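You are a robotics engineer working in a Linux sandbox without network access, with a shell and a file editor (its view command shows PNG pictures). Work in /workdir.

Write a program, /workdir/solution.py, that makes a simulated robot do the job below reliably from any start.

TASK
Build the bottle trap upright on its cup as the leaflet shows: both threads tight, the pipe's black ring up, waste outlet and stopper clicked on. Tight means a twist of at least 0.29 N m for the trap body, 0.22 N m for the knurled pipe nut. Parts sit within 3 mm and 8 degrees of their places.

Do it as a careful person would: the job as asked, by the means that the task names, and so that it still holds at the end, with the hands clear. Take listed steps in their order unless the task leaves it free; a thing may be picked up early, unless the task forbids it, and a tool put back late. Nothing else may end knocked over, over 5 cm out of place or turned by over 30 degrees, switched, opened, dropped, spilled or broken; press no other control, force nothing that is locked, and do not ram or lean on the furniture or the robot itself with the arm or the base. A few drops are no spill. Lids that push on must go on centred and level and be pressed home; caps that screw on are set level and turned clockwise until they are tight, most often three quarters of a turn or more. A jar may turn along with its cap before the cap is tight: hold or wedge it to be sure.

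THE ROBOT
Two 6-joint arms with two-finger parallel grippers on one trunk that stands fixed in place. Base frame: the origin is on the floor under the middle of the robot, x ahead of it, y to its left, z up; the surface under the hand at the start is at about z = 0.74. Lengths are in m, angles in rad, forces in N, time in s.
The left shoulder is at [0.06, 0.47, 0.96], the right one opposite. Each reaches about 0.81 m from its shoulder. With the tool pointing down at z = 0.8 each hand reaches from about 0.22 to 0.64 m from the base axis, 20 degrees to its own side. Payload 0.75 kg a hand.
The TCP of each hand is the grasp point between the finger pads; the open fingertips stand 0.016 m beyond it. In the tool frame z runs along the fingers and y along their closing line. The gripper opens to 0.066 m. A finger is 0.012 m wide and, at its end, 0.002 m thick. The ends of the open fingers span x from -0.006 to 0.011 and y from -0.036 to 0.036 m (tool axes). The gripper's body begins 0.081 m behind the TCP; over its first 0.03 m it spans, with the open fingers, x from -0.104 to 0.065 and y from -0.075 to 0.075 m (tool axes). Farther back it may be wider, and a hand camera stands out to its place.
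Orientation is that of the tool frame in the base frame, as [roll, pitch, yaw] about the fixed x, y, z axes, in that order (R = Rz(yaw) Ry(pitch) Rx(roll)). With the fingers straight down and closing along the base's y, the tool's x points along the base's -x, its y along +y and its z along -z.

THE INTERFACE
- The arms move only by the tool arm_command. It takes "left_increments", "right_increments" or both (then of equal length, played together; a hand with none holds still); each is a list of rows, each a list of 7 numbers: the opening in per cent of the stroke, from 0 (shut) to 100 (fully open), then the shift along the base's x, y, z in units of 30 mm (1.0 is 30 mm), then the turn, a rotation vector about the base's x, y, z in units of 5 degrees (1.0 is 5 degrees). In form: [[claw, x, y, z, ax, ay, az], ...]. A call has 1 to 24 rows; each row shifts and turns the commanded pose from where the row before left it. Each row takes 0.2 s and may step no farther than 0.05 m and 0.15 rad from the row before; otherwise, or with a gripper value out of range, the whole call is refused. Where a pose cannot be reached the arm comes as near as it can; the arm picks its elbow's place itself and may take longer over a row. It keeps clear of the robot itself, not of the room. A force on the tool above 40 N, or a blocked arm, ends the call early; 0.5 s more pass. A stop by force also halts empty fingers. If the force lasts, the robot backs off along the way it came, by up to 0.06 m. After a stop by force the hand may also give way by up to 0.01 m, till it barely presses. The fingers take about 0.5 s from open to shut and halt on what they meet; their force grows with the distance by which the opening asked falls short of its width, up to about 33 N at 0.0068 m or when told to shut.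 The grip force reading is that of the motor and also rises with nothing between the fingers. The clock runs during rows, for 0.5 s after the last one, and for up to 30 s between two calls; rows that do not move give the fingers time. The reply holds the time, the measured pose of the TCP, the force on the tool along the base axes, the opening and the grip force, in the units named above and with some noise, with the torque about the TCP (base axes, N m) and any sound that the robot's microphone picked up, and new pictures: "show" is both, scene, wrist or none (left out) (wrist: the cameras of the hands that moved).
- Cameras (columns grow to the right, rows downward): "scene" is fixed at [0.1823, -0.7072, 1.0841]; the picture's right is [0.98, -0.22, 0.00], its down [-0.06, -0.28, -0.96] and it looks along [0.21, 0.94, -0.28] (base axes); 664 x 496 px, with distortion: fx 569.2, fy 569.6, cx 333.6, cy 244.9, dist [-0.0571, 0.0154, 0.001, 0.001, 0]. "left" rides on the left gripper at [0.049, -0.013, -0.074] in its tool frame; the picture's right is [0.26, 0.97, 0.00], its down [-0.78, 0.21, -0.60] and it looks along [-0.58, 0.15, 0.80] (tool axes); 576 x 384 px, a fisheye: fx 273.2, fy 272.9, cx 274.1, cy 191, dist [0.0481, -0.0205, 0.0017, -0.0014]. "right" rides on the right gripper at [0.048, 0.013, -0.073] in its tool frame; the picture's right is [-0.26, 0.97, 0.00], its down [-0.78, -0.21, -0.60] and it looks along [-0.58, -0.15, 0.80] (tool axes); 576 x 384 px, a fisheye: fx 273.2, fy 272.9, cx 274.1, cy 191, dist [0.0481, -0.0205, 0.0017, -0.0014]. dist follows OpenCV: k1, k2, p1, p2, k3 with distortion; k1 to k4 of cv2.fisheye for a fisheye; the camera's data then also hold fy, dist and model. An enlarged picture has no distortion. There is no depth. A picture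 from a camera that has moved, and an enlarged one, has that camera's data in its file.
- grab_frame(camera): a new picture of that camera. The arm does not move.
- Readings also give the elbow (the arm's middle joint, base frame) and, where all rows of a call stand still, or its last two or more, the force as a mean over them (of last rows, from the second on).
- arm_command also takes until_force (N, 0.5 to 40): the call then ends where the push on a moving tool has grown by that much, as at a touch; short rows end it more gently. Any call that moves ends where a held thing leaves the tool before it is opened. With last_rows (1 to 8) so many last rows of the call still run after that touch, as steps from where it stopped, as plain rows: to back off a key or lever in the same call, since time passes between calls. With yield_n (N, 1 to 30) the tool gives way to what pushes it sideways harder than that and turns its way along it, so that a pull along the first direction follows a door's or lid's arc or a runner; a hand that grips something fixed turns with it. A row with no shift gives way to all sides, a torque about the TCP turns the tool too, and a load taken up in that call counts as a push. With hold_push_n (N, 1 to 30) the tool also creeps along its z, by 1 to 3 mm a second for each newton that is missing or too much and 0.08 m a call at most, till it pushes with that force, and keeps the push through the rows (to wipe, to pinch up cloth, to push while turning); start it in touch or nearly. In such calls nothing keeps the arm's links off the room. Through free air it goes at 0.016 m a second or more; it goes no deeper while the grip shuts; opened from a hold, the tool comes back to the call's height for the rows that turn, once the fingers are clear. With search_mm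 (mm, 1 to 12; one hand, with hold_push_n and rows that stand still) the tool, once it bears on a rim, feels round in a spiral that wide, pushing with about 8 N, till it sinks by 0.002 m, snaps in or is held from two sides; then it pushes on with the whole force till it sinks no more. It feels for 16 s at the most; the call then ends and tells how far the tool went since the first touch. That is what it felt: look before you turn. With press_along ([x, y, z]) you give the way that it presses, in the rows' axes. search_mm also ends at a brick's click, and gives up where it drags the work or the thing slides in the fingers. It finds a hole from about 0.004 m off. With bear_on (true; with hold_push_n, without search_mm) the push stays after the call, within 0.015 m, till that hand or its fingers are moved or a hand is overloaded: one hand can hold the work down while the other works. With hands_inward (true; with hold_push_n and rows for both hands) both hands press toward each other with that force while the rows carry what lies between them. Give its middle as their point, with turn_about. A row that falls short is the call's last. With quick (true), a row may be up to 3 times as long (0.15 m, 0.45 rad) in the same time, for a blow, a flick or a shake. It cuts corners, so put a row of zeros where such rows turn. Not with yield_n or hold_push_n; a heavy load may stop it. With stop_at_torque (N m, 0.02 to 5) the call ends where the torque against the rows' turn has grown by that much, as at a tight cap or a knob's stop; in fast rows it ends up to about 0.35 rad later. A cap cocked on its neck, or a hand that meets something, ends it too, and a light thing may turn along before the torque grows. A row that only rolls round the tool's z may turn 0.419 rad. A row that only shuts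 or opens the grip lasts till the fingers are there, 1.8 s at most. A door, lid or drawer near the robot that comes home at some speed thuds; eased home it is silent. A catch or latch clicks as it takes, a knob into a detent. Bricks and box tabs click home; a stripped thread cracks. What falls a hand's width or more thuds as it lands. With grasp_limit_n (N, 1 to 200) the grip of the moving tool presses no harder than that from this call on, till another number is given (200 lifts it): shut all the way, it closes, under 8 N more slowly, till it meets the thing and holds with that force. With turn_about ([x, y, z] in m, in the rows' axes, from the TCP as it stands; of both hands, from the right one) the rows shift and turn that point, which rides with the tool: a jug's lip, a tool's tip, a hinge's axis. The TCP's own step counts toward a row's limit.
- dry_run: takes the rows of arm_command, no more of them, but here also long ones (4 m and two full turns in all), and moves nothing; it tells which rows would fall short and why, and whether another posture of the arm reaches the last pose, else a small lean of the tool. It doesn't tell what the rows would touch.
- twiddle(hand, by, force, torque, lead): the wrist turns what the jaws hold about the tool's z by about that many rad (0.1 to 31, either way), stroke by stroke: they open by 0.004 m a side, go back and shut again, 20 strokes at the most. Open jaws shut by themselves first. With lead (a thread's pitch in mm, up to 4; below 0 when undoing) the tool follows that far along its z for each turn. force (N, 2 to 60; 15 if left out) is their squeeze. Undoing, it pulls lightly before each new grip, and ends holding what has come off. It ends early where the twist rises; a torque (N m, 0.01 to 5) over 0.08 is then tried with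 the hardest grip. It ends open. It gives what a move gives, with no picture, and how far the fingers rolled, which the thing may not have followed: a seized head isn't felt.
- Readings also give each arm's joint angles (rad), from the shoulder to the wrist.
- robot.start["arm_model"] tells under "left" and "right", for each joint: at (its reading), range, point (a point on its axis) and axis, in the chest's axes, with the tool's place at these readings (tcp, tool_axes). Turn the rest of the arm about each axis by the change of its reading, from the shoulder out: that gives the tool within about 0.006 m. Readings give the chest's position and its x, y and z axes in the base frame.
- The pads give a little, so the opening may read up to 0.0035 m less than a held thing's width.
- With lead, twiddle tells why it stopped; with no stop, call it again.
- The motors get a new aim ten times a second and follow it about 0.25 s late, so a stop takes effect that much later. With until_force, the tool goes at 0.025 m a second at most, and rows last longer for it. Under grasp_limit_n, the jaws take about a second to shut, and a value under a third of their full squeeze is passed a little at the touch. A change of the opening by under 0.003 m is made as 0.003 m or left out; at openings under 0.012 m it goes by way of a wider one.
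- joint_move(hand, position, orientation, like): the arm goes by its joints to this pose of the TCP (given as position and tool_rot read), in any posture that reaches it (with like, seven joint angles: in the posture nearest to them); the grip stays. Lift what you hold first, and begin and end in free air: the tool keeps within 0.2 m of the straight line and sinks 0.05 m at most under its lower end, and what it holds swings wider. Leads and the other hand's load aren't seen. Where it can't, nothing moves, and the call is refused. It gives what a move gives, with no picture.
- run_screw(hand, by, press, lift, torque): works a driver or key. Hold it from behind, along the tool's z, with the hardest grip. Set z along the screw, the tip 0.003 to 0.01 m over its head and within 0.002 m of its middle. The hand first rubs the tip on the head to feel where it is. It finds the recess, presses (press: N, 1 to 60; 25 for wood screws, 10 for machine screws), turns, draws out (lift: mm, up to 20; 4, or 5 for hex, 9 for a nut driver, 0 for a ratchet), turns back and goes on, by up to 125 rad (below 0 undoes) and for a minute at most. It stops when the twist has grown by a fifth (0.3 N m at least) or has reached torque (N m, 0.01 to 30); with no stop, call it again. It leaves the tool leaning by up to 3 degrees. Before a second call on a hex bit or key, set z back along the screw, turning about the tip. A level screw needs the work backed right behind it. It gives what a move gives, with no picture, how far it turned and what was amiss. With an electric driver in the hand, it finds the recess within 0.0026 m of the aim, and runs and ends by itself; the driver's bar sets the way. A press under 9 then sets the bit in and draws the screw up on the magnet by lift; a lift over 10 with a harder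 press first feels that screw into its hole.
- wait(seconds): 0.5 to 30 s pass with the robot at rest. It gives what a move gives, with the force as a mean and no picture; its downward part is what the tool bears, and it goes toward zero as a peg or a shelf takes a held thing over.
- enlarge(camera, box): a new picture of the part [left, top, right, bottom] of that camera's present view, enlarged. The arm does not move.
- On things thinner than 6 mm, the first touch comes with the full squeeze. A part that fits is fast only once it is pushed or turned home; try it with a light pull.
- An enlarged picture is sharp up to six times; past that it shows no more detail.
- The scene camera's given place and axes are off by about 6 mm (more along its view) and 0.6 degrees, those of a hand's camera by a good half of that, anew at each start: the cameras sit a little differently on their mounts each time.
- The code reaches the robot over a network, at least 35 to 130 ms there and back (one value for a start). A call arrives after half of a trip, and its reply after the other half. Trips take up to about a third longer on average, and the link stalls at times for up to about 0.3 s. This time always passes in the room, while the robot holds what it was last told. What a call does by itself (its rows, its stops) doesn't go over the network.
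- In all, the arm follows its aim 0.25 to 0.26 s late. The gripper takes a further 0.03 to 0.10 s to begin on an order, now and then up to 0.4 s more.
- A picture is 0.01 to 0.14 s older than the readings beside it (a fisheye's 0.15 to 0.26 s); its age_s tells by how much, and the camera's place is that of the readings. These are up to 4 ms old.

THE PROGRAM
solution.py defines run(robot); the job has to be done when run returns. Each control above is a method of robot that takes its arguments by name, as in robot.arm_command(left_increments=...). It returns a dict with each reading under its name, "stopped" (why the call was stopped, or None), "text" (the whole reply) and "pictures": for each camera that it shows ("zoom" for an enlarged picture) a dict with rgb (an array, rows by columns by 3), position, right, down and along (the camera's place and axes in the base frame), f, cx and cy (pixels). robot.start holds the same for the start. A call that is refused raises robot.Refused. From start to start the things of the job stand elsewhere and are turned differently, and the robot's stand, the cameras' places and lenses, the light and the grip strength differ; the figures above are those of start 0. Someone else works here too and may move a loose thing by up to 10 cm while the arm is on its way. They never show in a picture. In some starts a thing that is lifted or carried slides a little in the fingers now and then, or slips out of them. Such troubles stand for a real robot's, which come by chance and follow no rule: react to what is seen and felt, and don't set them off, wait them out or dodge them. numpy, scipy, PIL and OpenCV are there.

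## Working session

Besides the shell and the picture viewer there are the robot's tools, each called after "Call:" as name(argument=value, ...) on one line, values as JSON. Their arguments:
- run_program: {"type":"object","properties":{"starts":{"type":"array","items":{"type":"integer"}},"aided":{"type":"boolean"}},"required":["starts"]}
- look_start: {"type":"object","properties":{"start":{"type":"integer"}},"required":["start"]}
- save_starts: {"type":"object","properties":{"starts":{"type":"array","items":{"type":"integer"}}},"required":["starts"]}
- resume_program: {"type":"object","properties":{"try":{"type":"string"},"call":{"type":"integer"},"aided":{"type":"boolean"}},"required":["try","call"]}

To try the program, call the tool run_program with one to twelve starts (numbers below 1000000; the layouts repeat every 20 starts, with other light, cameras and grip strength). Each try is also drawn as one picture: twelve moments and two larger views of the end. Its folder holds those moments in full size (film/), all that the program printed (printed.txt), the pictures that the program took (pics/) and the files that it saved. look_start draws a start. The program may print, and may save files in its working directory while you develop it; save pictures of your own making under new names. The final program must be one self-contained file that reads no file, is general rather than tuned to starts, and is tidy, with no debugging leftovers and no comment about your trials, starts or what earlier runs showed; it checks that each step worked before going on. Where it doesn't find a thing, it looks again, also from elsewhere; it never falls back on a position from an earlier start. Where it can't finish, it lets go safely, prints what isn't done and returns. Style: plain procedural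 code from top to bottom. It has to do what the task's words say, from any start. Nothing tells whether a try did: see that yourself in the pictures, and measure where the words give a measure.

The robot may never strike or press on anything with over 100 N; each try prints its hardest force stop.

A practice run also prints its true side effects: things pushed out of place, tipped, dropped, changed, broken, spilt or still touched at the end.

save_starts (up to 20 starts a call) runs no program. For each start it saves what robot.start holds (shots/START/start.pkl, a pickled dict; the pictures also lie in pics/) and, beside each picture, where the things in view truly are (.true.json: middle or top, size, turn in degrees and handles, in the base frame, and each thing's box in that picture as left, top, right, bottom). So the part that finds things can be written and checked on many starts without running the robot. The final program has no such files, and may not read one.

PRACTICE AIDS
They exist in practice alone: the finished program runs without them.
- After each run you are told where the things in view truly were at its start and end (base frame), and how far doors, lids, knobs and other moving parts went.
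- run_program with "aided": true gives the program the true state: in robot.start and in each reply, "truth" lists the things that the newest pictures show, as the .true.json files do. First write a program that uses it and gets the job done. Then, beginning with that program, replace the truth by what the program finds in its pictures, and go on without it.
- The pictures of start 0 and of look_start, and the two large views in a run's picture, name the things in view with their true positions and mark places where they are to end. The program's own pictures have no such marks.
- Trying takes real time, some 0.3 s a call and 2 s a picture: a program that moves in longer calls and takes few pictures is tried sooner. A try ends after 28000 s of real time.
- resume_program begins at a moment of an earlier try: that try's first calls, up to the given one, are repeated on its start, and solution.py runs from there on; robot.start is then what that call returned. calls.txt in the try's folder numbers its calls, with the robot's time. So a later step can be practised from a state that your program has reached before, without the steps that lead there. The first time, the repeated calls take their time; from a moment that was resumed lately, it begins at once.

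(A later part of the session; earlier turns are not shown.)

```bash
cd /workdir; cut -c1-900 runs/003_start0/printed.txt | head -30; sed -n '31,200p' runs/003_start0/printed.txt | cut -c1-150; ls runs/003_start0/pics
```

```text
['stopped', 'text', 't', 'left_position', 'left_tool_rot', 'left_force', 'left_moment', 'left_finger_gap', 'left_grasp_force', 'left_joint angles', 'left_elbow', 'right_position', 'right_tool_rot', 'right_force', 'right_moment', 'right_finger_gap', 'right_grasp_force', 'right_joint angles', 'right_elbow', 'chest position', 'chest axes', 'truth', 'pictures', 'arm_model']
[{'name': 'trap cup', 'centre': [0.449, 0.11, 0.77], 'size': [0.053, 0.053, 0.06], 'yaw': -66.0, 'tilt': 0, 'foot_top_z': [0.74, 0.8]}, {'name': 'cup seal', 'centre': [0.343, 0.283, 0.755], 'size': [0.053, 0.053, 0.005], 'yaw': -103.0, 'tilt': 0, 'foot_top_z': [0.753, 0.758]}, {'name': 'inlet pipe', 'centre': [0.486, -0.089, 0.795], 'size': [0.031, 0.031, 0.1], 'yaw': -78.0, 'tilt': 0, 'foot_top_z': [0.745, 0.845]}, {'name': 'pipe washer', 'centre': [0.409, 0.35, 0.756], 'size': [0.039, 0.039, 0.006], 'yaw': -103.0, 'tilt': 0, 'foot_top_z': [0.753, 0.759]}, {'name': 'hair sieve', 'centre': [0.403, -0.108, 0.762], 'size': [0.031, 0.031, 0.034], 'yaw': -78.0, 'tilt': 0, 'foot_top_z': [0.745, 0.779]}, {'name': 'trap body', 'centre': [0.51, 0.297, 0.783], 'size': [0.083, 0.054, 0.076], 'yaw': -103.0, 'tilt': 0, 'foot_top_z': [0.745, 0.821]}, {'name': 'knurled pipe nut', 'centre': [0.32, -0.1
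  1 t=1.8                p=[ 0.3033 -0.2985  1.0525] e=[3.3 1.5 2.5] w=[ 0.23  0.34 -0.12] F=[2.7, 1.5, 1.7] M=[-0.05, 0.12, -0.06] gap=0.066 gf=0.1
  2 t=3.7 over cup       p=[0.4447 0.1117 0.8662] e=[-4.3  1.7  6.2] w=[-0.5   0.61  0.35] F=[-0.4, -0.8, 1.3] M=[0.11, 0.05, -0.04] gap=0.066 gf=0.0
t: 3.7
left_position: [0.4447, 0.1117, 0.8662]
left_tool_rot: [-3.128, -0.002, 2.401]
left_force: [-0.4, -0.8, 1.3]
left_moment: [0.11, 0.05, -0.04]
left_finger_gap: 0.066
left_grasp_force: 0.0
left_joint angles: [0.745, 0.698, 0.0, 1.162, 0.014, 1.283, -0.002]
left_elbow: [0.2349, 0.3078, 1.152]
right_position: [0.3029, -0.2988, 1.0521]
right_tool_rot: [-3.135, -0.016, -3.138]
right_force: [2.9, 2.8, 1.2]
right_moment: [-0.07, 0.11, -0.01]
right_finger_gap: 0.066
right_grasp_force: 0.1
right_joint angles: [0.611, -0.194, 0.0, 1.812, 0.003, 1.541, 0.606]
right_elbow: [0.0609, -0.4691, 1.2659]
left joints allow a turn about the tool's z of: [2.967, -2.967]
chest position: [-0.0002, 0.0001, 0.9599]
chest axes: [[1.0, 0.0, 0.0], [0.0, 1.0, 0.0], [0.0, 0.0, 1.0]]
[{'name': 'trap cup', 'centre': [0.449, 0.11, 0.77], 'size': [0.053, 0.053, 0.06], 'yaw': -66.0, 'tilt': 0, 'foot_top_z': [0.74, 0.8]}, {'name': 'cup seal', 'centre': [0.343, 0.283, 0.755], 'size': [0.053, 0.053, 0.005], 'yaw': -103.0, 'tilt': 0, 'foot_top_z': [0.753, 0.758]}, {'name': 'inlet pipe', 'centre': [0.486, -0.089, 0.795], 'size': [0.031, 0.031, 0.1], 'yaw': -78.0, 'tilt': 0, 'foot_top_z': [0.745, 0.845]}, {'name': 'pipe washer', 'centre': [0.409, 0.35, 0.756], 'size': [0.039, 0.039, 0.006], 'yaw': -103.0, 'tilt': 0, 'foot_top_z': [0.753, 0.759]}, {'name': 'hair sieve', 'centre': [0.403, -0.108, 0.762], 'size': [0.031, 0.031, 0.034], 'yaw': -78.0, 'tilt': 0, 'foot_top_z': [0.745, 0.779]}, {'name': 'trap body', 'centre':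 [0.51, 0.297, 0.783], 'size': [0.083, 0.054, 0.076], 'yaw': -103.0, 'tilt': 0, 'foot_top_z': [0.745, 0.821]}, {'name': 'knurled pipe nut', 'centre': [0.32, -0.1
  3 t=4.5 zero           p=[0.4444 0.1117 0.8651] e=[-4.6  1.7  5.1] w=[-0.42  0.7   0.29] F=[-0.7, 1.4, 1.7] M=[0.1, 0.05, -0.04] gap=0.066 gf=0.1
  4 t=5.3 zero           p=[0.4444 0.1117 0.8649] e=[-4.6  1.7  4.9] w=[-0.42  0.7   0.29] F=[-0.4, 1.8, 1.2] M=[0.12, 0.03, -0.07] gap=0.066 gf=0.1
[{'name': 'trap cup', 'centre': [0.449, 0.11, 0.77], 'size': [0.053, 0.053, 0.06], 'yaw': -66.0, 'tilt': 0, 'foot_top_z': [0.74, 0.8]}, {'name': 'cup seal', 'centre': [0.343, 0.283, 0.755], 'size': [0.053, 0.053, 0.005], 'yaw': -103.0, 'tilt': 0, 'foot_top_z': [0.753, 0.758]}, {'name': 'inlet pipe', 'centre': [0.486, -0.089, 0.795], 'size': [0.031, 0.031, 0.1], 'yaw': -78.0, 'tilt': 0, 'foot_top_z': [0.745, 0.845]}, {'name': 'pipe washer', 'centre': [0.409, 0.35, 0.756], 'size': [0.039, 0.039, 0.006], 'yaw': -103.0, 'tilt': 0, 'foot_top_z': [0.753, 0.759]}, {'name': 'hair sieve', 'centre': [0.403, -0.108, 0.762], 'size': [0.031, 0.031, 0.034], 'yaw': -78.0, 'tilt': 0, 'foot_top_z': [0.745, 0.779]}, {'name': 'trap body', 'centre': [0.51, 0.297, 0.783], 'size': [0.083, 0.054, 0.076], 'yaw': -103.0, 'tilt': 0, 'foot_top_z': [0.745, 0.821]}, {'name': 'knurled pipe nut', 'centre': [0.32, -0.1
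  7 t=6.2 ax0 1          p=[0.445  0.1128 0.8623] e=[-6.   2.8  2.3] w=[-0.3   0.82  0.07] F=[-4.9, 4.7, -0.7] M=[-0.01, -0.1, 0.02] gap=0.066 gf=0.0
  8 t=6.9 ax0 2          p=[0.4475 0.1126 0.8628] e=[-5.5  2.6  2.8] w=[-0.3   0.82  0.18] F=[-4.8, 4.9, -0.1] M=[-0.04, -0.12, 0.01] gap=0.066 gf=0.0
  9 t=7.7 ax0 3          p=[0.45   0.1121 0.8628] e=[-5.   2.1  2.8] w=[-0.3   0.82  0.18] F=[-5.0, 5.3, 0.4] M=[-0.04, -0.12, 0.01] gap=0.066 gf=0.1
 10 t=8.5 ax0 4          p=[0.4528 0.1124 0.8622] e=[-4.2  2.4  2.2] w=[-0.3   0.82  0.18] F=[-5.6, 4.8, -0.5] M=[-0.07, -0.12, 0.0] gap=0.066 gf=0.1
 11 t=9.2 ax0 5          p=[0.4552 0.1121 0.8613] e=[-3.8  2.1  1.3] w=[-0.3   0.82  0.18] F=[-5.7, 5.6, -0.5] M=[-0.05, -0.12, 0.02] gap=0.066 gf=0.0
 12 t=10.0 ax0 6          p=[0.4577 0.113  0.8611] e=[-3.3  3.   1.1] w=[-0.3   0.82  0.18] F=[-5.6, 5.0, -0.2] M=[-0.05, -0.08, 0.01] gap=0.066 gf=0.
 13 t=10.8 ax0 5          p=[0.4579 0.1129 0.8611] e=[-1.1  2.9  1.1] w=[-0.3   0.82  0.18] F=[1.9, -1.9, 0.2] M=[0.07, 0.12, -0.02] gap=0.066 gf=0.0
 14 t=11.5 ax0 4          p=[0.4563 0.1139 0.8576] e=[-0.7  3.9 -2.4] w=[-0.19  1.11  0.18] F=[3.3, -2.9, 1.6] M=[0.09, 0.05, -0.02] gap=0.066 gf=0.1
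 15 t=12.3 ax0 3          p=[0.4546 0.1142 0.8565] e=[-0.4  4.2 -3.5] w=[-0.04  1.28  0.19] F=[4.6, -3.5, -0.1] M=[0.09, 0.07, -0.03] gap=0.066 gf=0.0
 16 t=13.1 ax0 2          p=[0.4531 0.1131 0.8557] e=[ 0.1  3.1 -4.3] w=[0.04 1.36 0.19] F=[3.8, -3.3, -0.2] M=[0.1, 0.03, -0.02] gap=0.066 gf=0.0
 17 t=13.8 ax0 1          p=[0.4505 0.1139 0.8519] e=[-0.5  3.9 -8.1] w=[0.28 1.62 0.19] F=[5.9, -5.6, -0.3] M=[0.11, 0.06, -0.04] gap=0.066 gf=0.0
 18 t=14.6 ax0 0          p=[0.448  0.1141 0.8489] e=[ -1.    4.1 -11.1] w=[0.51 1.87 0.19] F=[7.2, -6.4, -0.5] M=[0.09, 0.07, -0.01] gap=0.066 gf=0.2
 19 t=15.4 ax0 -1         p=[0.4465 0.1149 0.8484] e=[ -0.5   4.9 -11.6] w=[0.51 1.87 0.31] F=[6.9, -6.1, -1.4] M=[0.15, 0.05, -0.02] gap=0.066 gf=0.1
 20 t=16.1 ax0 -2         p=[0.4438 0.1157 0.848 ] e=[ -1.2   5.7 -12. ] w=[0.51 1.87 0.31] F=[5.9, -6.4, -0.7] M=[0.11, 0.07, -0.02] gap=0.066 gf=0.0
 21 t=16.9 ax0 -3         p=[0.4425 0.1151 0.8488] e=[ -0.5   5.1 -11.2] w=[0.43 1.78 0.19] F=[6.4, -6.1, -1.6] M=[0.12, 0.07, -0.04] gap=0.066 gf=0.0
 22 t=17.7 ax0 -4         p=[0.4401 0.1161 0.85  ] e=[ -0.9   6.1 -10. ] w=[0.51 1.71 0.3 ] F=[5.6, -5.4, -1.3] M=[0.06, 0.05, 0.0] gap=0.066 gf=0.0
 23 t=18.4 ax0 -5         p=[0.4385 0.1154 0.8497] e=[ -0.5   5.4 -10.3] w=[0.59 1.79 0.19] F=[6.1, -5.4, -1.2] M=[0.08, 0.07, -0.05] gap=0.066 gf=0.1
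 24 t=19.2 ax0 -6         p=[0.4354 0.1151 0.8497] e=[ -1.6   5.1 -10.3] w=[0.59 1.79 0.19] F=[7.0, -5.7, -1.1] M=[0.07, 0.06, -0.04] gap=0.066 gf=0.0
 25 t=20.0 ax0 -5         p=[0.4353 0.1151 0.8498] e=[ -3.7   5.1 -10.2] w=[0.59 1.79 0.19] F=[2.2, -2.1, -1.7] M=[0.03, -0.04, 0.0] gap=0.066 gf=0.1
 26 t=20.7 ax0 -4         p=[0.4361 0.1147 0.8514] e=[-4.9  4.7 -8.6] w=[0.52 1.71 0.19] F=[-1.3, 2.1, -1.9] M=[-0.1, -0.09, -0.03] gap=0.066 gf=0.1
 27 t=21.5 ax0 -3         p=[0.4377 0.1133 0.8542] e=[-5.3  3.3 -5.8] w=[0.16 1.49 0.19] F=[-3.6, 3.1, -2.0] M=[-0.07, -0.08, 0.01] gap=0.066 gf=0.0
 28 t=22.3 ax0 -2         p=[0.4399 0.113  0.8568] e=[-5.1  3.  -3.2] w=[-0.04  1.28  0.19] F=[-3.0, 3.8, -1.3] M=[-0.08, -0.11, 0.0] gap=0.066 gf=0.1
 29 t=23.0 ax0 -1         p=[0.4412 0.113  0.8585] e=[-5.8  3.  -1.5] w=[-0.19  1.11  0.18] F=[-4.0, 4.3, -1.1] M=[-0.07, -0.09, -0.02] gap=0.066 gf=0
 30 t=23.8 ax0 0          p=[0.4443 0.1119 0.8619] e=[-4.7  1.9  1.9] w=[-0.38  0.9   0.18] F=[-5.0, 4.2, -0.4] M=[-0.04, -0.1, 0.01] gap=0.066 gf=0.1
 31 t=24.6 ax1 1          p=[0.4459 0.1133 0.862 ] e=[-3.1  1.3  2. ] w=[-0.38  0.9   0.18] F=[-1.6, 1.7, -0.4] M=[0.02, -0.01, 0.0] gap=0.066 gf=0.1
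 32 t=25.4 ax1 2          p=[0.4476 0.1148 0.8611] e=[-1.4  0.8  1.1] w=[-0.46  0.82  0.18] F=[2.6, -2.3, 0.6] M=[0.09, 0.05, 0.02] gap=0.066 gf=0.0
 33 t=26.1 ax1 3          p=[0.4465 0.1162 0.859 ] e=[-2.5  0.2 -1. ] w=[-0.31  0.99  0.07] F=[3.9, -2.7, -0.3] M=[0.09, 0.04, 0.02] gap=0.066 gf=0.1
 34 t=26.9 ax1 4          p=[0.4468 0.1192 0.8563] e=[-2.2  1.2 -3.7] w=[-0.11  1.2   0.18] F=[4.0, -4.5, 0.6] M=[0.1, 0.07, 0.01] gap=0.066 gf=0.1
 35 t=27.6 ax1 5          p=[0.4461 0.1215 0.8536] e=[-2.9  1.5 -6.4] w=[0.16 1.49 0.07] F=[4.5, -4.2, -1.0] M=[0.1, 0.11, -0.03] gap=0.066 gf=0.1
 36 t=28.5 ax1 6          p=[0.4465 0.1233 0.8526] e=[-2.5  1.3 -7.4] w=[0.24 1.57 0.02] F=[5.2, -4.4, -0.6] M=[0.06, 0.09, -0.01] gap=0.066 gf=0.0
 37 t=29.3 ax1 5          p=[0.4457 0.124  0.8516] e=[-3.3  4.  -8.4] w=[0.36 1.7  0.02] F=[1.9, -2.4, -1.6] M=[0.07, -0.04, 0.0] gap=0.066 gf=0.1
 38 t=30.1 ax1 4          p=[0.4465 0.1238 0.853 ] e=[-2.5  5.8 -7. ] w=[0.2  1.53 0.02] F=[-3.4, 2.3, -1.5] M=[-0.01, -0.11, -0.05] gap=0.066 gf=0.0
 39 t=30.8 ax1 3          p=[0.4465 0.1218 0.8546] e=[-2.5  5.8 -5.4] w=[0.08 1.41 0.07] F=[-2.5, 2.3, -0.5] M=[-0.01, -0.09, -0.01] gap=0.066 gf=0.0
 40 t=31.6 ax1 2          p=[0.4478 0.1198 0.8579] e=[-1.2  5.8 -2.1] w=[-0.11  1.2   0.07] F=[-3.4, 3.6, 0.0] M=[-0.04, -0.08, -0.04] gap=0.066 gf=0.
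 41 t=32.3 ax1 1          p=[0.4479 0.1165 0.8611] e=[-1.1  4.5  1.1] w=[-0.38  0.9   0.07] F=[-5.1, 4.9, 0.2] M=[0.0, -0.12, -0.03] gap=0.066 gf=0.0
 42 t=33.1 ax1 0          p=[0.4476 0.1147 0.861 ] e=[-1.4  4.7  1. ] w=[-0.38  0.9   0.07] F=[-4.9, 5.4, 0.1] M=[-0.04, -0.12, -0.01] gap=0.066 gf=0.
 43 t=33.9 ax1 -1         p=[0.4482 0.1125 0.8615] e=[-0.8  4.5  1.5] w=[-0.46  0.82  0.07] F=[-4.8, 4.7, -1.1] M=[-0.03, -0.11, -0.02] gap=0.066 gf=0
 44 t=34.6 ax1 -2         p=[0.4485 0.1107 0.8607] e=[-0.5  4.7  0.7] w=[-0.38  0.9   0.07] F=[-5.7, 5.0, 0.4] M=[-0.03, -0.11, 0.01] gap=0.066 gf=0.1
 45 t=35.4 ax1 -3         p=[0.4477 0.1084 0.8607] e=[-1.3  4.4  0.7] w=[-0.38  0.9   0.07] F=[-5.0, 5.1, -0.2] M=[-0.03, -0.09, -0.01] gap=0.066 gf=0
 46 t=36.2 ax1 -4         p=[0.4471 0.107  0.861 ] e=[-1.9  5.   1. ] w=[-0.38  0.9   0.07] F=[-5.7, 5.0, 0.3] M=[-0.04, -0.11, -0.01] gap=0.066 gf=0.
 47 t=36.9 ax1 -5         p=[0.4482 0.1053 0.8609] e=[-0.8  5.3  0.9] w=[-0.46  0.82  0.18] F=[-4.5, 5.2, 0.3] M=[-0.07, -0.1, -0.01] gap=0.066 gf=0.0
 48 t=37.7 ax1 -6         p=[0.4476 0.1024 0.8616] e=[-1.4  4.4  1.6] w=[-0.38  0.9   0.07] F=[-5.7, 5.5, -0.4] M=[-0.02, -0.1, 0.03] gap=0.066 gf=0.0
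 49 t=38.5 ax1 -5         p=[0.4476 0.1023 0.8616] e=[-1.4  2.3  1.6] w=[-0.38  0.9   0.07] F=[-1.2, 0.8, 1.2] M=[0.05, -0.01, 0.03] gap=0.066 gf=0.0
 50 t=39.2 ax1 -4         p=[0.4468 0.1029 0.8592] e=[-2.2  0.9 -0.8] w=[-0.31  0.99  0.07] F=[3.1, -3.3, 0.4] M=[0.1, 0.07, 0.0] gap=0.066 gf=0.1
 51 t=40.0 ax1 -3         p=[0.4459 0.1046 0.8565] e=[-3.1  0.6 -3.5] w=[-0.11  1.2   0.01] F=[4.2, -3.5, 0.3] M=[0.11, 0.07, 0.02] gap=0.066 gf=0.0
 52 t=40.8 ax1 -2         p=[0.4447 0.1076 0.853 ] e=[-4.3  1.6 -7. ] w=[0.15 1.65 0.07] F=[5.3, -5.9, -1.3] M=[0.13, 0.06, -0.01] gap=0.066 gf=0.1
 53 t=41.5 ax1 -1         p=[0.444  0.1098 0.85  ] e=[ -5.    1.8 -10. ] w=[0.35 1.86 0.02] F=[7.1, -6.3, -0.8] M=[0.07, 0.02, 0.0] gap=0.066 gf=0.2
 54 t=42.3 ax1 0          p=[0.4441 0.1122 0.8492] e=[ -4.9   2.2 -10.8] w=[0.43 1.95 0.14] F=[7.0, -5.7, -1.4] M=[0.09, 0.12, 0.03] gap=0.066 gf=0.1
 55 t=43.1 ax2 1          p=[0.4443 0.112  0.8509] e=[ -4.7   2.  -11.1] w=[0.35 1.86 0.02] F=[6.9, -5.2, -1.6] M=[0.05, -0.01, 0.02] gap=0.066 gf=0.2
 56 t=43.8 ax2 2          p=[0.4446 0.1136 0.8509] e=[ -4.4   3.6 -13.1] w=[0.43 1.95 0.02] F=[2.7, -2.0, -2.6] M=[-0.04, -0.11, 0.01] gap=0.066 gf=0.
 57 t=44.6 ax2 3          p=[0.4438 0.1142 0.8514] e=[ -5.2   4.2 -14.6] w=[ 0.7   2.24 -0.03] F=[0.4, -0.3, -3.4] M=[-0.06, -0.08, -0.03] gap=0.066 g
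 58 t=45.4 ax2 4          p=[0.4434 0.1148 0.8526] e=[ -5.6   4.8 -15.4] w=[ 0.74  2.28 -0.03] F=[1.4, 0.4, -3.4] M=[-0.02, -0.12, -0.01] gap=0.066 gf
 59 t=46.1 ax2 5          p=[0.4438 0.114  0.8559] e=[ -5.2   4.  -14.1] w=[0.7  2.24 0.02] F=[1.9, -2.4, -2.9] M=[-0.02, -0.06, 0.02] gap=0.066 gf=0.
 60 t=46.9 ax2 6          p=[0.4437 0.1143 0.8571] e=[ -5.3   4.3 -14.9] w=[0.74 2.28 0.03] F=[0.8, -1.1, -2.1] M=[-0.08, -0.08, 0.01] gap=0.066 gf=0.
 61 t=47.7 ax2 5          p=[0.4439 0.1142 0.8574] e=[ -5.1   4.2 -12.6] w=[ 0.66  2.2  -0.03] F=[2.4, -3.0, -2.8] M=[0.03, -0.03, -0.02] gap=0.066 gf
 62 t=48.4 ax2 4          p=[0.4443 0.1138 0.8577] e=[ -4.7   3.8 -10.3] w=[0.54 2.07 0.02] F=[3.2, -2.3, -2.6] M=[0.09, 0.02, -0.04] gap=0.066 gf=0.0
 63 t=49.2 ax2 3          p=[0.4453 0.1129 0.8578] e=[-3.7  2.9 -8.2] w=[ 0.27  1.78 -0.04] F=[5.7, -5.5, -1.4] M=[0.13, 0.08, 0.0] gap=0.066 gf=0.2
 64 t=50.0 ax2 2          p=[0.4457 0.1126 0.8579] e=[-3.3  2.6 -6.1] w=[0.15 1.65 0.07] F=[3.5, -3.1, -0.5] M=[0.14, 0.07, 0.0] gap=0.066 gf=0.0
 65 t=50.8 ax2 1          p=[0.4461 0.1119 0.8579] e=[-2.9  1.9 -4.1] w=[-0.    1.48  0.07] F=[5.1, -4.0, -0.2] M=[0.1, 0.1, 0.0] gap=0.066 gf=0.0
 66 t=51.5 ax2 0          p=[0.4459 0.1123 0.8557] e=[-3.1  2.3 -4.3] w=[-0.04  1.44  0.07] F=[5.3, -4.7, 0.2] M=[0.08, 0.08, -0.02] gap=0.066 gf=0.1
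 67 t=52.3 ax2 -1         p=[0.4463 0.112  0.8554] e=[-2.7  2.  -2.6] w=[-0.2   1.27  0.07] F=[4.3, -3.9, 1.2] M=[0.07, 0.06, 0.05] gap=0.066 gf=0.2
 68 t=53.1 ax2 -2         p=[0.4465 0.1119 0.8542] e=[-2.5  1.9 -1.8] w=[-0.23  1.23  0.07] F=[3.5, -3.7, 0.3] M=[0.09, 0.08, 0.01] gap=0.066 gf=0.0
 69 t=53.9 ax2 -3         p=[0.4468 0.1116 0.8541] e=[-2.2  1.6  0.1] w=[-0.39  1.06  0.07] F=[0.7, -2.2, 0.3] M=[0.06, 0.06, -0.01] gap=0.066 gf=0.0
 70 t=54.6 ax2 -4         p=[0.4475 0.1112 0.8538] e=[-1.5  1.2  1.8] w=[-0.47  0.98 -0.05] F=[0.6, -1.6, 0.4] M=[0.12, 0.12, 0.03] gap=0.066 gf=0.0
 71 t=55.4 ax2 -5         p=[0.448  0.1108 0.8535] e=[-1.   0.8  3.5] w=[-0.58  0.85 -0.05] F=[1.7, -1.4, 0.8] M=[0.1, 0.09, -0.01] gap=0.066 gf=0.1
 72 t=56.1 ax2 -6         p=[0.4479 0.1108 0.8528] e=[-1.1  0.8  4.8] w=[-0.66  0.77 -0.05] F=[2.0, -2.2, 1.0] M=[0.06, 0.06, 0.01] gap=0.066 gf=0.0
 73 t=56.9 ax2 -5         p=[0.4477 0.111  0.8525] e=[-1.3  1.   2.5] w=[-0.66  0.77 -0.05] F=[1.8, -2.7, 1.1] M=[0.01, 0.06, 0.01] gap=0.066 gf=0.1
 74 t=57.7 ax2 -4         p=[0.4475 0.1111 0.852 ] e=[-1.5  1.1  0. ] w=[-0.58  0.85 -0.05] F=[2.1, -2.0, 0.4] M=[-0.06, -0.05, 0.01] gap=0.066 gf=0.0
 75 t=58.4 ax2 -3         p=[0.4471 0.1115 0.8519] e=[-1.9  1.5 -2.1] w=[-0.47  0.98  0.01] F=[2.4, -2.3, -0.1] M=[-0.05, -0.11, 0.01] gap=0.066 gf=0.
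 76 t=59.2 ax2 -2         p=[0.4459 0.1126 0.8521] e=[-3.1  2.6 -3.9] w=[-0.19  1.27 -0.04] F=[0.4, -1.3, 0.0] M=[-0.07, -0.08, -0.01] gap=0.066 gf=0.
 77 t=60.0 ax2 -1         p=[0.4456 0.1129 0.8522] e=[-3.4  2.9 -5.8] w=[-0.12  1.36 -0.04] F=[0.7, -0.9, -1.5] M=[-0.07, -0.06, 0.0] gap=0.066 gf=0.0
 78 t=60.7 ax2 0          p=[0.4445 0.1138 0.8527] e=[-4.5  3.8 -7.3] w=[0.16 1.65 0.02] F=[-2.2, 2.4, -0.6] M=[-0.05, -0.08, -0.01] gap=0.066 gf=0.1
000_left.json
000_left.png
000_right.json
000_right.png
000_scene.json
000_scene.png
002_left.json
002_left.png
006_zoom.json
006_zoom.png
007_zoom.json
007_zoom.png
```

```bash
cd /workdir && python3 -c "
import cv2, numpy as np
d='runs/003_start0/pics/'
a=cv2.imread(d+'002_left.png');b=cv2.imread(d+'006_zoom.png');c=cv2.imread(d+'007_zoom.png')
o=np.zeros((576,576+576+664,3),np.uint8);o[:384,:576]=a;o[:,576:1152]=b;o[:498,1152:]=c
cv2.imwrite('view/a.png',o)"
cat > dev/kin.py <<'E'
import numpy as np
from scipy.spatial.transform import Rotation as Rot
JI=[0,1,3,4,5,6]
class Arm:
    def __init__(s,m,chest):
        s.q0=np.array(m['at'])[JI]; s.pt=np.array(m['point'])[JI]+chest; a=np.array(m['axis'])[JI]; s.ax=a/np.linalg.norm(a,axis=1)[:,None]
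        s.tcp=np.array(m['tcp'])+chest; R=np.array(m['tool_axes']).T; u,_,vt=np.linalg.svd(R); s.R=u@vt; s.rng=np.array(m['range'])[JI]
    def fk(s,q,jac=False):
        R=np.eye(3);t=np.zeros(3);A=[];P=[]
        for i in range(6):
            A.append(R@s.ax[i]);P.append(R@s.pt[i]+t)
            Ri=Rot.from_rotvec(s.ax[i]*(q[i]-s.q0[i])).as_matrix()
            t=t+R@(s.pt[i]-Ri@s.pt[i]);R=R@Ri
        p=R@s.tcp+t
        if not jac: return p,R@s.R
        A=np.array(A);P=np.array(P)
        return p,R@s.R,np.vstack([np.cross(A,p-P).T,A.T])
    def ik(s,p,R,q):
        q=np.array(q,float)
        for _ in range(30):
            p1,R1,J=s.fk(q,True)
            e=np.r_[p-p1,Rot.from_matrix(R@R1.T).as_rotvec()]
            if np.abs(e).max()<1e-7: break
            d=np.linalg.solve(J.T@J+1e-6*np.eye(6),J.T@e); q+=d*min(1,0.5/np.abs(d).max())
        return q
E
cat > dev/a1.py <<'E'
import sys; sys.path.insert(0,'dev')
from kin import *
import pickle
np.set_printoptions(precision=1, suppress=True, linewidth=200)
st=pickle.load(open('shots/0/start.pkl','rb'))
A=Arm(st['arm_model']['left'],np.array(st['chest position']))
L=pickle.load(open('runs/003_start0/log.pkl','rb'))
for i,l in enumerate(L):
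    if l['name']!='arm_command' or i<1: continue
    r=l['r'];q=np.array(r['left_joint angles'])[JI]
    p,R=A.fk(q); pm=np.array(r['left_position']);Rm=Rot.from_euler('xyz',r['left_tool_rot']).as_matrix()
    qm=A.ik(pm,Rm,q); qc=A.ik(*l['cmd']['left'],q)
    if i==1: q0=qc
    print(i,'fkerr',(p-pm)*1e3,'qm-q',(qm-q)*1e3,'qc',(qc-q0)*1e3,'q-qc',(q-qc)*1e3)
E
python3 dev/a1.py
```

```text
1 fkerr [-0.3 -0.2  0.1] qm-q [-0.6  1.6 -2.7  0.1  2.6  1. ] qc [0. 0. 0. 0. 0. 0.] q-qc [ -1.4 -23.7  21.9  14.    2.3  -0.9]
2 fkerr [-0.1 -0.   0.1] qm-q [-0.2  1.5 -2.4  0.2  2.4  0.4] qc [ 0.  0. -0.  0.  0. -0.] q-qc [ -1.4 -21.7  21.9  14.    2.3  -0.9]
3 fkerr [-0.1 -0.   0.3] qm-q [-0.2  1.7 -2.1  0.2  1.9  0.4] qc [ 0.  0. -0.  0.  0. -0.] q-qc [ -1.4 -21.7  21.9  14.    2.3  -0.9]
6 fkerr [0.  0.3 0.3] qm-q [ 0.5  0.9 -0.7  0.1 -0.6 -0.9] qc [ -2.6   5.7 -10.5  -0.    4.8  -2.6] q-qc [ -1.8 -22.4  32.4  14.   -2.5  -3.4]
7 fkerr [-0.3 -0.5  0.1] qm-q [-0.5  0.9 -1.3 -1.9  2.   1.3] qc [ -5.1  11.5 -21.2  -0.    9.7  -5.1] q-qc [ -1.3 -21.2  29.1  16.   -2.4  -3.8]
8 fkerr [-0.3 -0.2  0.4] qm-q [ 0.1  2.4 -2.9 -2.   2.2  0.9] qc [ -7.6  17.3 -32.   -0.   14.7  -7.6] q-qc [ -1.7 -20.1  25.9  16.   -0.4  -3.3]
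9 fkerr [-0.4 -0.1 -0. ] qm-q [ 0.1  1.4 -2.6 -2.   1.9  1. ] qc [-10.1  23.2 -43.   -0.   19.8 -10.1] q-qc [ -3.2 -17.   23.9  16.   -0.5  -4.8]
10 fkerr [-0.6 -0.3 -0.2] qm-q [-0.5  1.3 -2.9 -2.1  2.4  1.5] qc [-12.6  29.2 -54.1  -0.   24.9 -12.6] q-qc [ -2.7 -14.   22.   16.   -1.6  -5.3]
11 fkerr [-0.5 -0.  -0.8] qm-q [ 0.2 -0.4 -2.  -2.1  1.3  1.2] qc [-15.1  35.3 -65.4  -0.   30.1 -15.1] q-qc [ -5.2 -13.   23.3  16.   -1.8  -6.8]
12 fkerr [-0.3 -0.3 -0.2] qm-q [ 0.   0.4 -1.6 -2.1  2.   1.1] qc [-12.6  29.2 -54.1  -0.   24.9 -12.6] q-qc [-7.7 -7.  10.  16.   3.4 -9.3]
13 fkerr [-0.2  0.1  0.1] qm-q [-0.1  1.  -1.4 -0.1  0.3  0.4] qc [-10.1  23.2 -43.   -0.   19.8 -10.1] q-qc [-10.2  -1.    9.9  16.    3.5 -11.8]
14 fkerr [-0.3 -0.  -0.2] qm-q [-0.4 -0.4 -0.  -0.1 -0.7 -1.9] qc [ -7.6  17.3 -32.   -0.   14.7  -7.6] q-qc [-10.7   4.9   3.9  16.    8.6 -10.3]
15 fkerr [-0.2  0.2 -0.3] qm-q [ 0.1  0.6 -2.1 -0.1  1.3 -0.5] qc [ -5.1  11.5 -21.2  -0.    9.7  -5.1] q-qc [-10.3  10.8  -3.9  16.   11.6 -10.8]
16 fkerr [ 0.2 -0.   0.1] qm-q [ 0.2  0.1  0.1 -0.1  0.5 -1.5] qc [ -2.6   5.7 -10.5  -0.    4.8  -2.6] q-qc [-10.8  16.6  -2.6  16.    9.5 -10.4]
17 fkerr [-0.4 -0.3 -0. ] qm-q [-0.9  0.8 -1.5 -0.   1.4 -2.6] qc [ 0. -0.  0. -0. -0.  0.] q-qc [-9.4 22.3 -2.1 16.   9.3 -8.9]
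18 fkerr [ 0.1 -0.1  0.2] qm-q [-0.1  1.  -1.1  0.1  1.7 -0. ] qc [ 2.6 -5.6 10.4  0.  -4.8  2.6] q-qc [-11.9  21.9  -0.5  16.    7.  -11.5]
19 fkerr [-0.4 -0.1 -0.5] qm-q [-0.8 -0.  -1.8  0.2  1.4  1.1] qc [  5.2 -11.2  20.7   0.   -9.5   5.1] q-qc [-11.5  19.5   8.2  16.    2.7 -13.1]
20 fkerr [-0.4  0.2  0.1] qm-q [-0.3  1.4 -2.1  0.2  0.3 -2.4] qc [  7.7 -16.7  30.8   0.  -14.1   7.7] q-qc [-12.1  19.    4.1  16.    5.4 -11.7]
21 fkerr [-0.4 -0.  -0.8] qm-q [ 0.1 -1.2 -0.7 -1.7  0.4  0.5] qc [ 10.4 -22.2  40.9   0.  -18.7  10.4] q-qc [-12.7  16.5   8.   16.    4.9 -12.3]
22 fkerr [-0.3 -0.   0.2] qm-q [ 0.2  2.1 -3.3 -1.7  2.7  0.6] qc [ 13.  -27.6  50.8   0.  -23.2  13. ] q-qc [-12.3  17.9   3.1  16.    7.5 -13.9]
23 fkerr [0.4 0.4 0.4] qm-q [ 1.6  1.5 -1.3 -1.5  1.2  0.9] qc [ 15.6 -33.   60.6   0.  -27.6  15.6] q-qc [-12.   16.2   5.3  16.    6.9 -12.5]
24 fkerr [ 0.4  0.5 -0.2] qm-q [ 1.8  1.1 -2.9 -1.5  3.3  1. ] qc [ 13.  -27.6  50.8   0.  -23.2  13. ] q-qc [-9.3 10.9 17.1 16.   0.5 -9.9]
25 fkerr [ 0.1  0.4 -0.4] qm-q [ 1.3  0.7 -2.9 -1.5  2.6  0.6] qc [ 10.4 -22.2  40.9   0.  -18.7  10.4] q-qc [-6.7  5.5 22.  16.  -0.1 -7.3]
26 fkerr [0.1 0.3 0.3] qm-q [ 0.4  1.8 -2.2  0.5  1.8 -0.9] qc [  7.7 -16.7  30.8   0.  -14.1   7.7] q-qc [-4.1 -2.  23.1 16.  -1.6 -4.7]
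27 fkerr [-0.3 -0.3  0.3] qm-q [-1.   1.6 -2.   0.4  1.9  0.8] qc [  5.2 -11.2  20.7   0.   -9.5   5.1] q-qc [-2.5 -7.5 24.2 16.  -2.3 -6.1]
28 fkerr [ 0.1 -0.5  0.6] qm-q [-0.7  0.1  1.7  0.3 -0.3  0.1] qc [ 2.6 -5.6 10.4  0.  -4.8  2.6] q-qc [ -1.9 -13.1  27.5  16.   -4.   -4.5]
29 fkerr [-0.1  0.1 -0.4] qm-q [-0.2 -0.3 -0.8  0.2  0.6 -0.1] qc [ 0.  0. -0.  0.  0. -0.] q-qc [ -2.4 -14.7  21.9  16.    0.3  -3.9]
30 fkerr [-0.3  0.2 -0.5] qm-q [-0.2  0.5 -2.5  0.2  1.7 -0.1] qc [-2.8 -5.2  9.6 -0.  -4.4 -2.8] q-qc [-3.6 -9.5 12.3 16.   4.7 -5.1]
31 fkerr [-0.9 -0.2 -0.1] qm-q [-1.4  1.  -2.3  0.2  0.   0.5] qc [ -5.6 -10.4  19.1  -0.   -8.8  -5.6] q-qc [-3.8 -4.3  4.8 16.   6.  -7.4]
32 fkerr [ 0.  0. -0.] qm-q [ 0.  -0.1  0.1  0.2 -0.2 -2.1] qc [ -8.4 -15.5  28.5  -0.  -13.   -8.4] q-qc [-3.   0.8  2.4 16.   6.3 -4.5]
33 fkerr [-0.5  0.1 -0.5] qm-q [-0.6  0.2 -2.   0.1  0.6  0.3] qc [-11.2 -20.5  37.8  -0.  -17.3 -11.2] q-qc [-4.2  5.8  4.1 16.   5.6 -6.7]
34 fkerr [ 0.1 -0.  -0. ] qm-q [ 0.1  1.1 -2.1 -0.1  2.9 -0. ] qc [-14.  -25.5  47.   -0.  -21.4 -14. ] q-qc [-4.3 10.8  2.9 16.   5.7 -7.9]
35 fkerr [ 0.   0.4 -0.1] qm-q [ 1.   0.6 -1.6 -1.2  0.9  0.9] qc [-16.9 -30.5  56.   -0.  -25.6 -16.9] q-qc [ -5.5  15.8  -2.2  17.    9.8 -10. ]
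36 fkerr [-0.1  0.5 -0.5] qm-q [ 1.1  0.1 -2.2 -1.3  1.   1. ] qc [-14.  -25.5  47.   -0.  -21.4 -14. ] q-qc [ -8.3  10.8  11.9  17.    4.7 -12.9]
37 fkerr [-0.2  0.1 -0.1] qm-q [ 0.3  0.1 -0.4 -1.2 -0.7  0.2] qc [-11.2 -20.5  37.8  -0.  -17.3 -11.2] q-qc [-11.2   3.8  18.1  17.    1.6 -15.7]
38 fkerr [-0.6 -0.3  0. ] qm-q [-0.9  0.7 -1.3 -1.1  0.4  0. ] qc [ -8.4 -15.5  28.5  -0.  -13.   -8.4] q-qc [-10.   -1.2  21.4  17.   -0.7 -14.5]
39 fkerr [-0.  -0.   0.1] qm-q [ 0.3  1.5 -2.4 -1.   2.7 -1.7] qc [ -5.6 -10.4  19.1  -0.   -8.8  -5.6] q-qc [-12.8  -6.3  18.8  17.    0.  -14.4]
40 fkerr [-0.6  0.2 -0.2] qm-q [-0.2  1.  -2.7 -0.8  0.5 -1.2] qc [-2.8 -5.2  9.6 -0.  -4.4 -2.8] q-qc [-10.6 -11.5  18.3  17.    1.7 -13.1]
41 fkerr [-0.7 -0.5 -0.2] qm-q [-1.3  0.9 -2.4 -0.8  2.3 -1.3] qc [-0.  0. -0.  0.  0. -0.] q-qc [ -9.4 -12.7  20.9  17.   -1.7 -12.9]
42 fkerr [-0.4  0.2 -0.7] qm-q [ 0.  -0.9 -0.9 -0.8 -0.6 -0.9] qc [ 2.8  5.3 -9.7  0.   4.5  2.8] q-qc [-11.1 -11.   17.6  17.    0.8 -13.7]
43 fkerr [-0.  -0.1 -0.2] qm-q [ 0.2  0.1 -0.8 -0.8  1.4 -0.6] qc [  5.5  10.6 -19.6   0.    9.    5.5] q-qc [-11.9  -9.3  15.5  17.    0.3 -14.4]
44 fkerr [-0.1  0.2  0.7] qm-q [ 0.4  2.9 -2.8 -0.8  1.5  0.6] qc [  8.2  16.  -29.6   0.   13.6   8.2] q-qc [-10.6 -13.8  20.5  17.   -1.3 -14.2]
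45 fkerr [-0.2 -0.  -0.2] qm-q [ 0.1  0.5 -1.9 -0.8  1.9 -0.7] qc [ 11.   21.5 -39.8   0.   18.3  11. ] q-qc [-10.3 -15.2  25.7  17.   -4.  -12.9]
46 fkerr [-0.7 -0.3 -0.4] qm-q [-1.  -0.2 -1.1 -0.8 -0.2  1.3] qc [ 13.7  27.  -50.    0.   23.   13.7] q-qc [-11.  -13.8  23.9  17.   -3.7 -14.6]
47 fkerr [-0.   0.4  0.3] qm-q [ 0.7  1.8 -2.4 -0.8  1.1 -0.8] qc [ 16.4  32.6 -60.5   0.   27.8  16.4] q-qc [-10.7 -14.4  20.4  17.    0.5 -12.3]
48 fkerr [ 0.2  0.2 -0.2] qm-q [ 0.9  0.  -0.9 -0.8  1.3 -0.7] qc [ 13.7  27.  -50.    0.   23.   13.7] q-qc [-8.  -6.8  7.9 17.   5.3 -9.6]
49 fkerr [ 0.2  0.4 -0.4] qm-q [ 1.1  0.4 -2.2 -0.8  2.3 -0.6] qc [ 11.   21.5 -39.8   0.   18.3  11. ] q-qc [-5.3 -1.2  6.7 17.   3.  -6.9]
50 fkerr [-0.1 -0.2 -0. ] qm-q [-0.1  0.2 -0.5 -0.8  0.8  0.2] qc [  8.2  16.  -29.6   0.   13.6   8.2] q-qc [-2.6  4.2  4.5 17.   4.7 -7.2]
51 fkerr [-0.2  0.2 -0.5] qm-q [-0.5 -0.  -1.7  1.3  1.3 -0.8] qc [  5.5  10.6 -19.6   0.    9.    5.5] q-qc [-2.9  9.7  8.5 17.   5.3 -6.4]
52 fkerr [-0.3  0.2 -0.6] qm-q [-0.6 -0.3 -1.7  1.3  0.6 -1. ] qc [ 2.8  5.3 -9.7  0.   4.5  2.8] q-qc [-2.1 15.   9.6 17.   4.8 -6.7]
53 fkerr [-0.2 -0.3  0. ] qm-q [-1.1  0.3 -0.4  1.2  0.8  1.5] qc [ 0. -0.  0.  0. -0.  0.] q-qc [-2.4 16.3  7.9 17.   5.3 -7.9]
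54 fkerr [-0.6  0.1 -0.7] qm-q [-1.   0.8 -3.7  1.2  2.6 -0.4] qc [ 0.  -2.3 -2.7  0.   5.  -0. ] q-qc [-2.4 15.6 12.6 17.   0.3 -7.9]
55 fkerr [-0.6 -0.3  0.4] qm-q [-1.6  1.  -0.4  1.1 -0.9 -2. ] qc [-0.  -4.6 -5.5  0.  10.1 -0. ] q-qc [-4.4 15.8 15.4 17.  -0.8 -8.9]
56 fkerr [-0.5 -0.3 -0.1] qm-q [-1.4  2.  -3.9  1.   3.6 -2.6] qc [ 0.  -6.8 -8.3  0.  15.1 -0. ] q-qc [-4.4 18.1 18.2 17.  -0.8 -8.9]
57 fkerr [-0.7 -0.3 -0.2] qm-q [-1.7  0.6 -1.8  0.9  0.9 -2.9] qc [  0.   -9.  -11.2   0.   20.2  -0. ] q-qc [-4.4 18.3 21.1 17.  -0.9 -8.9]
58 fkerr [-0.1 -0.4 -0.4] qm-q [-1.1  0.1 -1.4  1.   3.1 -1.1] qc [  0.  -11.1 -14.2   0.   25.3  -0. ] q-qc [-4.4 19.4 15.1 17.   1.  -8.9]
59 fkerr [-0.6 -0.2 -0.5] qm-q [-1.4  0.4 -2.4  0.9  1.8 -1.3] qc [  0.  -13.3 -17.2   0.   30.5  -0. ] q-qc [-4.4 19.5 18.1 17.   0.8 -8.9]
60 fkerr [-0.7 -0.2  0.2] qm-q [-1.5  1.3 -1.6  0.9 -0.  -2.5] qc [ -0.  -11.1 -14.2   0.   25.3  -0. ] q-qc [-4.4 15.4 15.1 17.   6.  -8.9]
61 fkerr [-0.4 -0.4  0.2] qm-q [-1.5  0.8 -0.7  1.   0.6 -1.5] qc [ -0.   -9.  -11.2   0.   20.2  -0. ] q-qc [-4.4 13.3 11.1 17.   8.1 -8.9]
62 fkerr [-0.4 -0.5  0.1] qm-q [-1.5  0.4 -0.5  1.   0.8 -2.7] qc [-0.  -6.8 -8.3  0.  15.1 -0. ] q-qc [-4.4 11.1  8.2 17.   6.2 -8.9]
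63 fkerr [-0.7 -0.3 -0.3] qm-q [-1.6 -0.1 -0.9  1.1 -0.3 -0.8] qc [ 0.  -4.6 -5.5  0.  10.1 -0. ] q-qc [-4.4  8.8  6.4 17.   9.2 -8.9]
64 fkerr [-0.6  0.  -0.3] qm-q [-1.2 -0.3 -0.7  1.2 -1.3 -0.5] qc [ 0.  -2.3 -2.7  0.   5.  -0. ] q-qc [-4.4  6.6  3.6 17.  11.3 -8.9]
65 fkerr [-0.3 -0.5 -0.2] qm-q [-1.5 -0.  -0.5  1.2  1.2 -0.9] qc [ 0.  0. -0.  0.  0. -0.] q-qc [-4.4  4.3  7.9 17.   5.3 -8.9]
66 fkerr [ 0.  -0.8  0.1] qm-q [-1.6 -0.9  2.   1.2  0.5 -1.2] qc [ 0.   2.3  2.7 -0.  -5.   0. ] q-qc [-4.4  1.9  5.2 17.   5.3 -8.9]
67 fkerr [-0.4 -0.5 -0.4] qm-q [-1.7  0.6 -2.6  1.3  3.6 -1.3] qc [  0.    4.7   5.3  -0.  -10.    0. ] q-qc [-4.4 -0.4  8.6 17.   3.2 -8.9]
68 fkerr [ 0.2  0.4 -0.6] qm-q [ 0.3 -0.7 -0.8  1.3  1.2 -1.4] qc [  0.    7.1   7.8  -0.  -14.9   0. ] q-qc [-6.4 -2.8  7.1 17.   5.2 -8.9]
69 fkerr [-0.2  0.5 -0.3] qm-q [-0.   1.2 -3.2  1.3  1.8 -1.8] qc [  0.    9.5  10.3  -0.  -19.8   0. ] q-qc [ -6.4  -5.3   4.6  17.    8.1 -10.9]
70 fkerr [ 0.1  0.2 -0. ] qm-q [-0.1  1.7 -3.2  1.4  3.2 -1.9] qc [  0.   12.   12.7  -0.  -24.7   0. ] q-qc [ -6.4  -7.7   2.2  17.    8.  -10.9]
71 fkerr [0.3 0.1 0.1] qm-q [ 0.   0.8 -1.   1.4  1.9 -1.9] qc [  0.   14.5  15.1  -0.  -29.6   0. ] q-qc [ -6.4 -10.2   1.8  17.    8.9 -10.9]
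72 fkerr [ 0.1  0.3 -0.1] qm-q [-0.   0.1 -0.6  1.4  0.3 -2. ] qc [  0.   12.   12.7  -0.  -24.7   0. ] q-qc [ -6.4  -7.7   6.2  17.    4.  -10.9]
73 fkerr [0.3 0.2 0.4] qm-q [ 0.1  1.4 -1.3  1.4  1.6 -1.8] qc [  0.    9.5  10.3  -0.  -19.8   0. ] q-qc [ -6.4  -5.3   8.6  17.   -0.9 -10.9]
74 fkerr [-0.   0.4 -0.1] qm-q [ 0.1  1.6 -3.4  1.4  2.5 -0.8] qc [ -0.    7.1   7.8  -0.  -14.9   0. ] q-qc [ -6.4  -2.8  13.1  17.   -3.8 -10.9]
75 fkerr [ 0.1  0.3 -0.3] qm-q [ 0.1  0.5 -2.   1.3  2.2 -1.7] qc [ -0.    4.7   5.3  -0.  -10.    0. ] q-qc [ -6.4  -0.4  15.6  17.   -1.8 -10.9]
76 fkerr [-0.   0.4 -0.4] qm-q [ 0.1  0.3 -1.9  1.2  1.3 -1.6] qc [-0.   2.3  2.7 -0.  -5.   0. ] q-qc [ -6.4   1.9  18.2  17.   -3.7 -10.9]
77 fkerr [0.2 0.3 0.2] qm-q [ 0.2  1.6 -2.3  1.2  2.4 -0.3] qc [-0. -0.  0.  0. -0.  0.] q-qc [ -6.4   2.3  20.9  17.   -1.7 -10.9]
```

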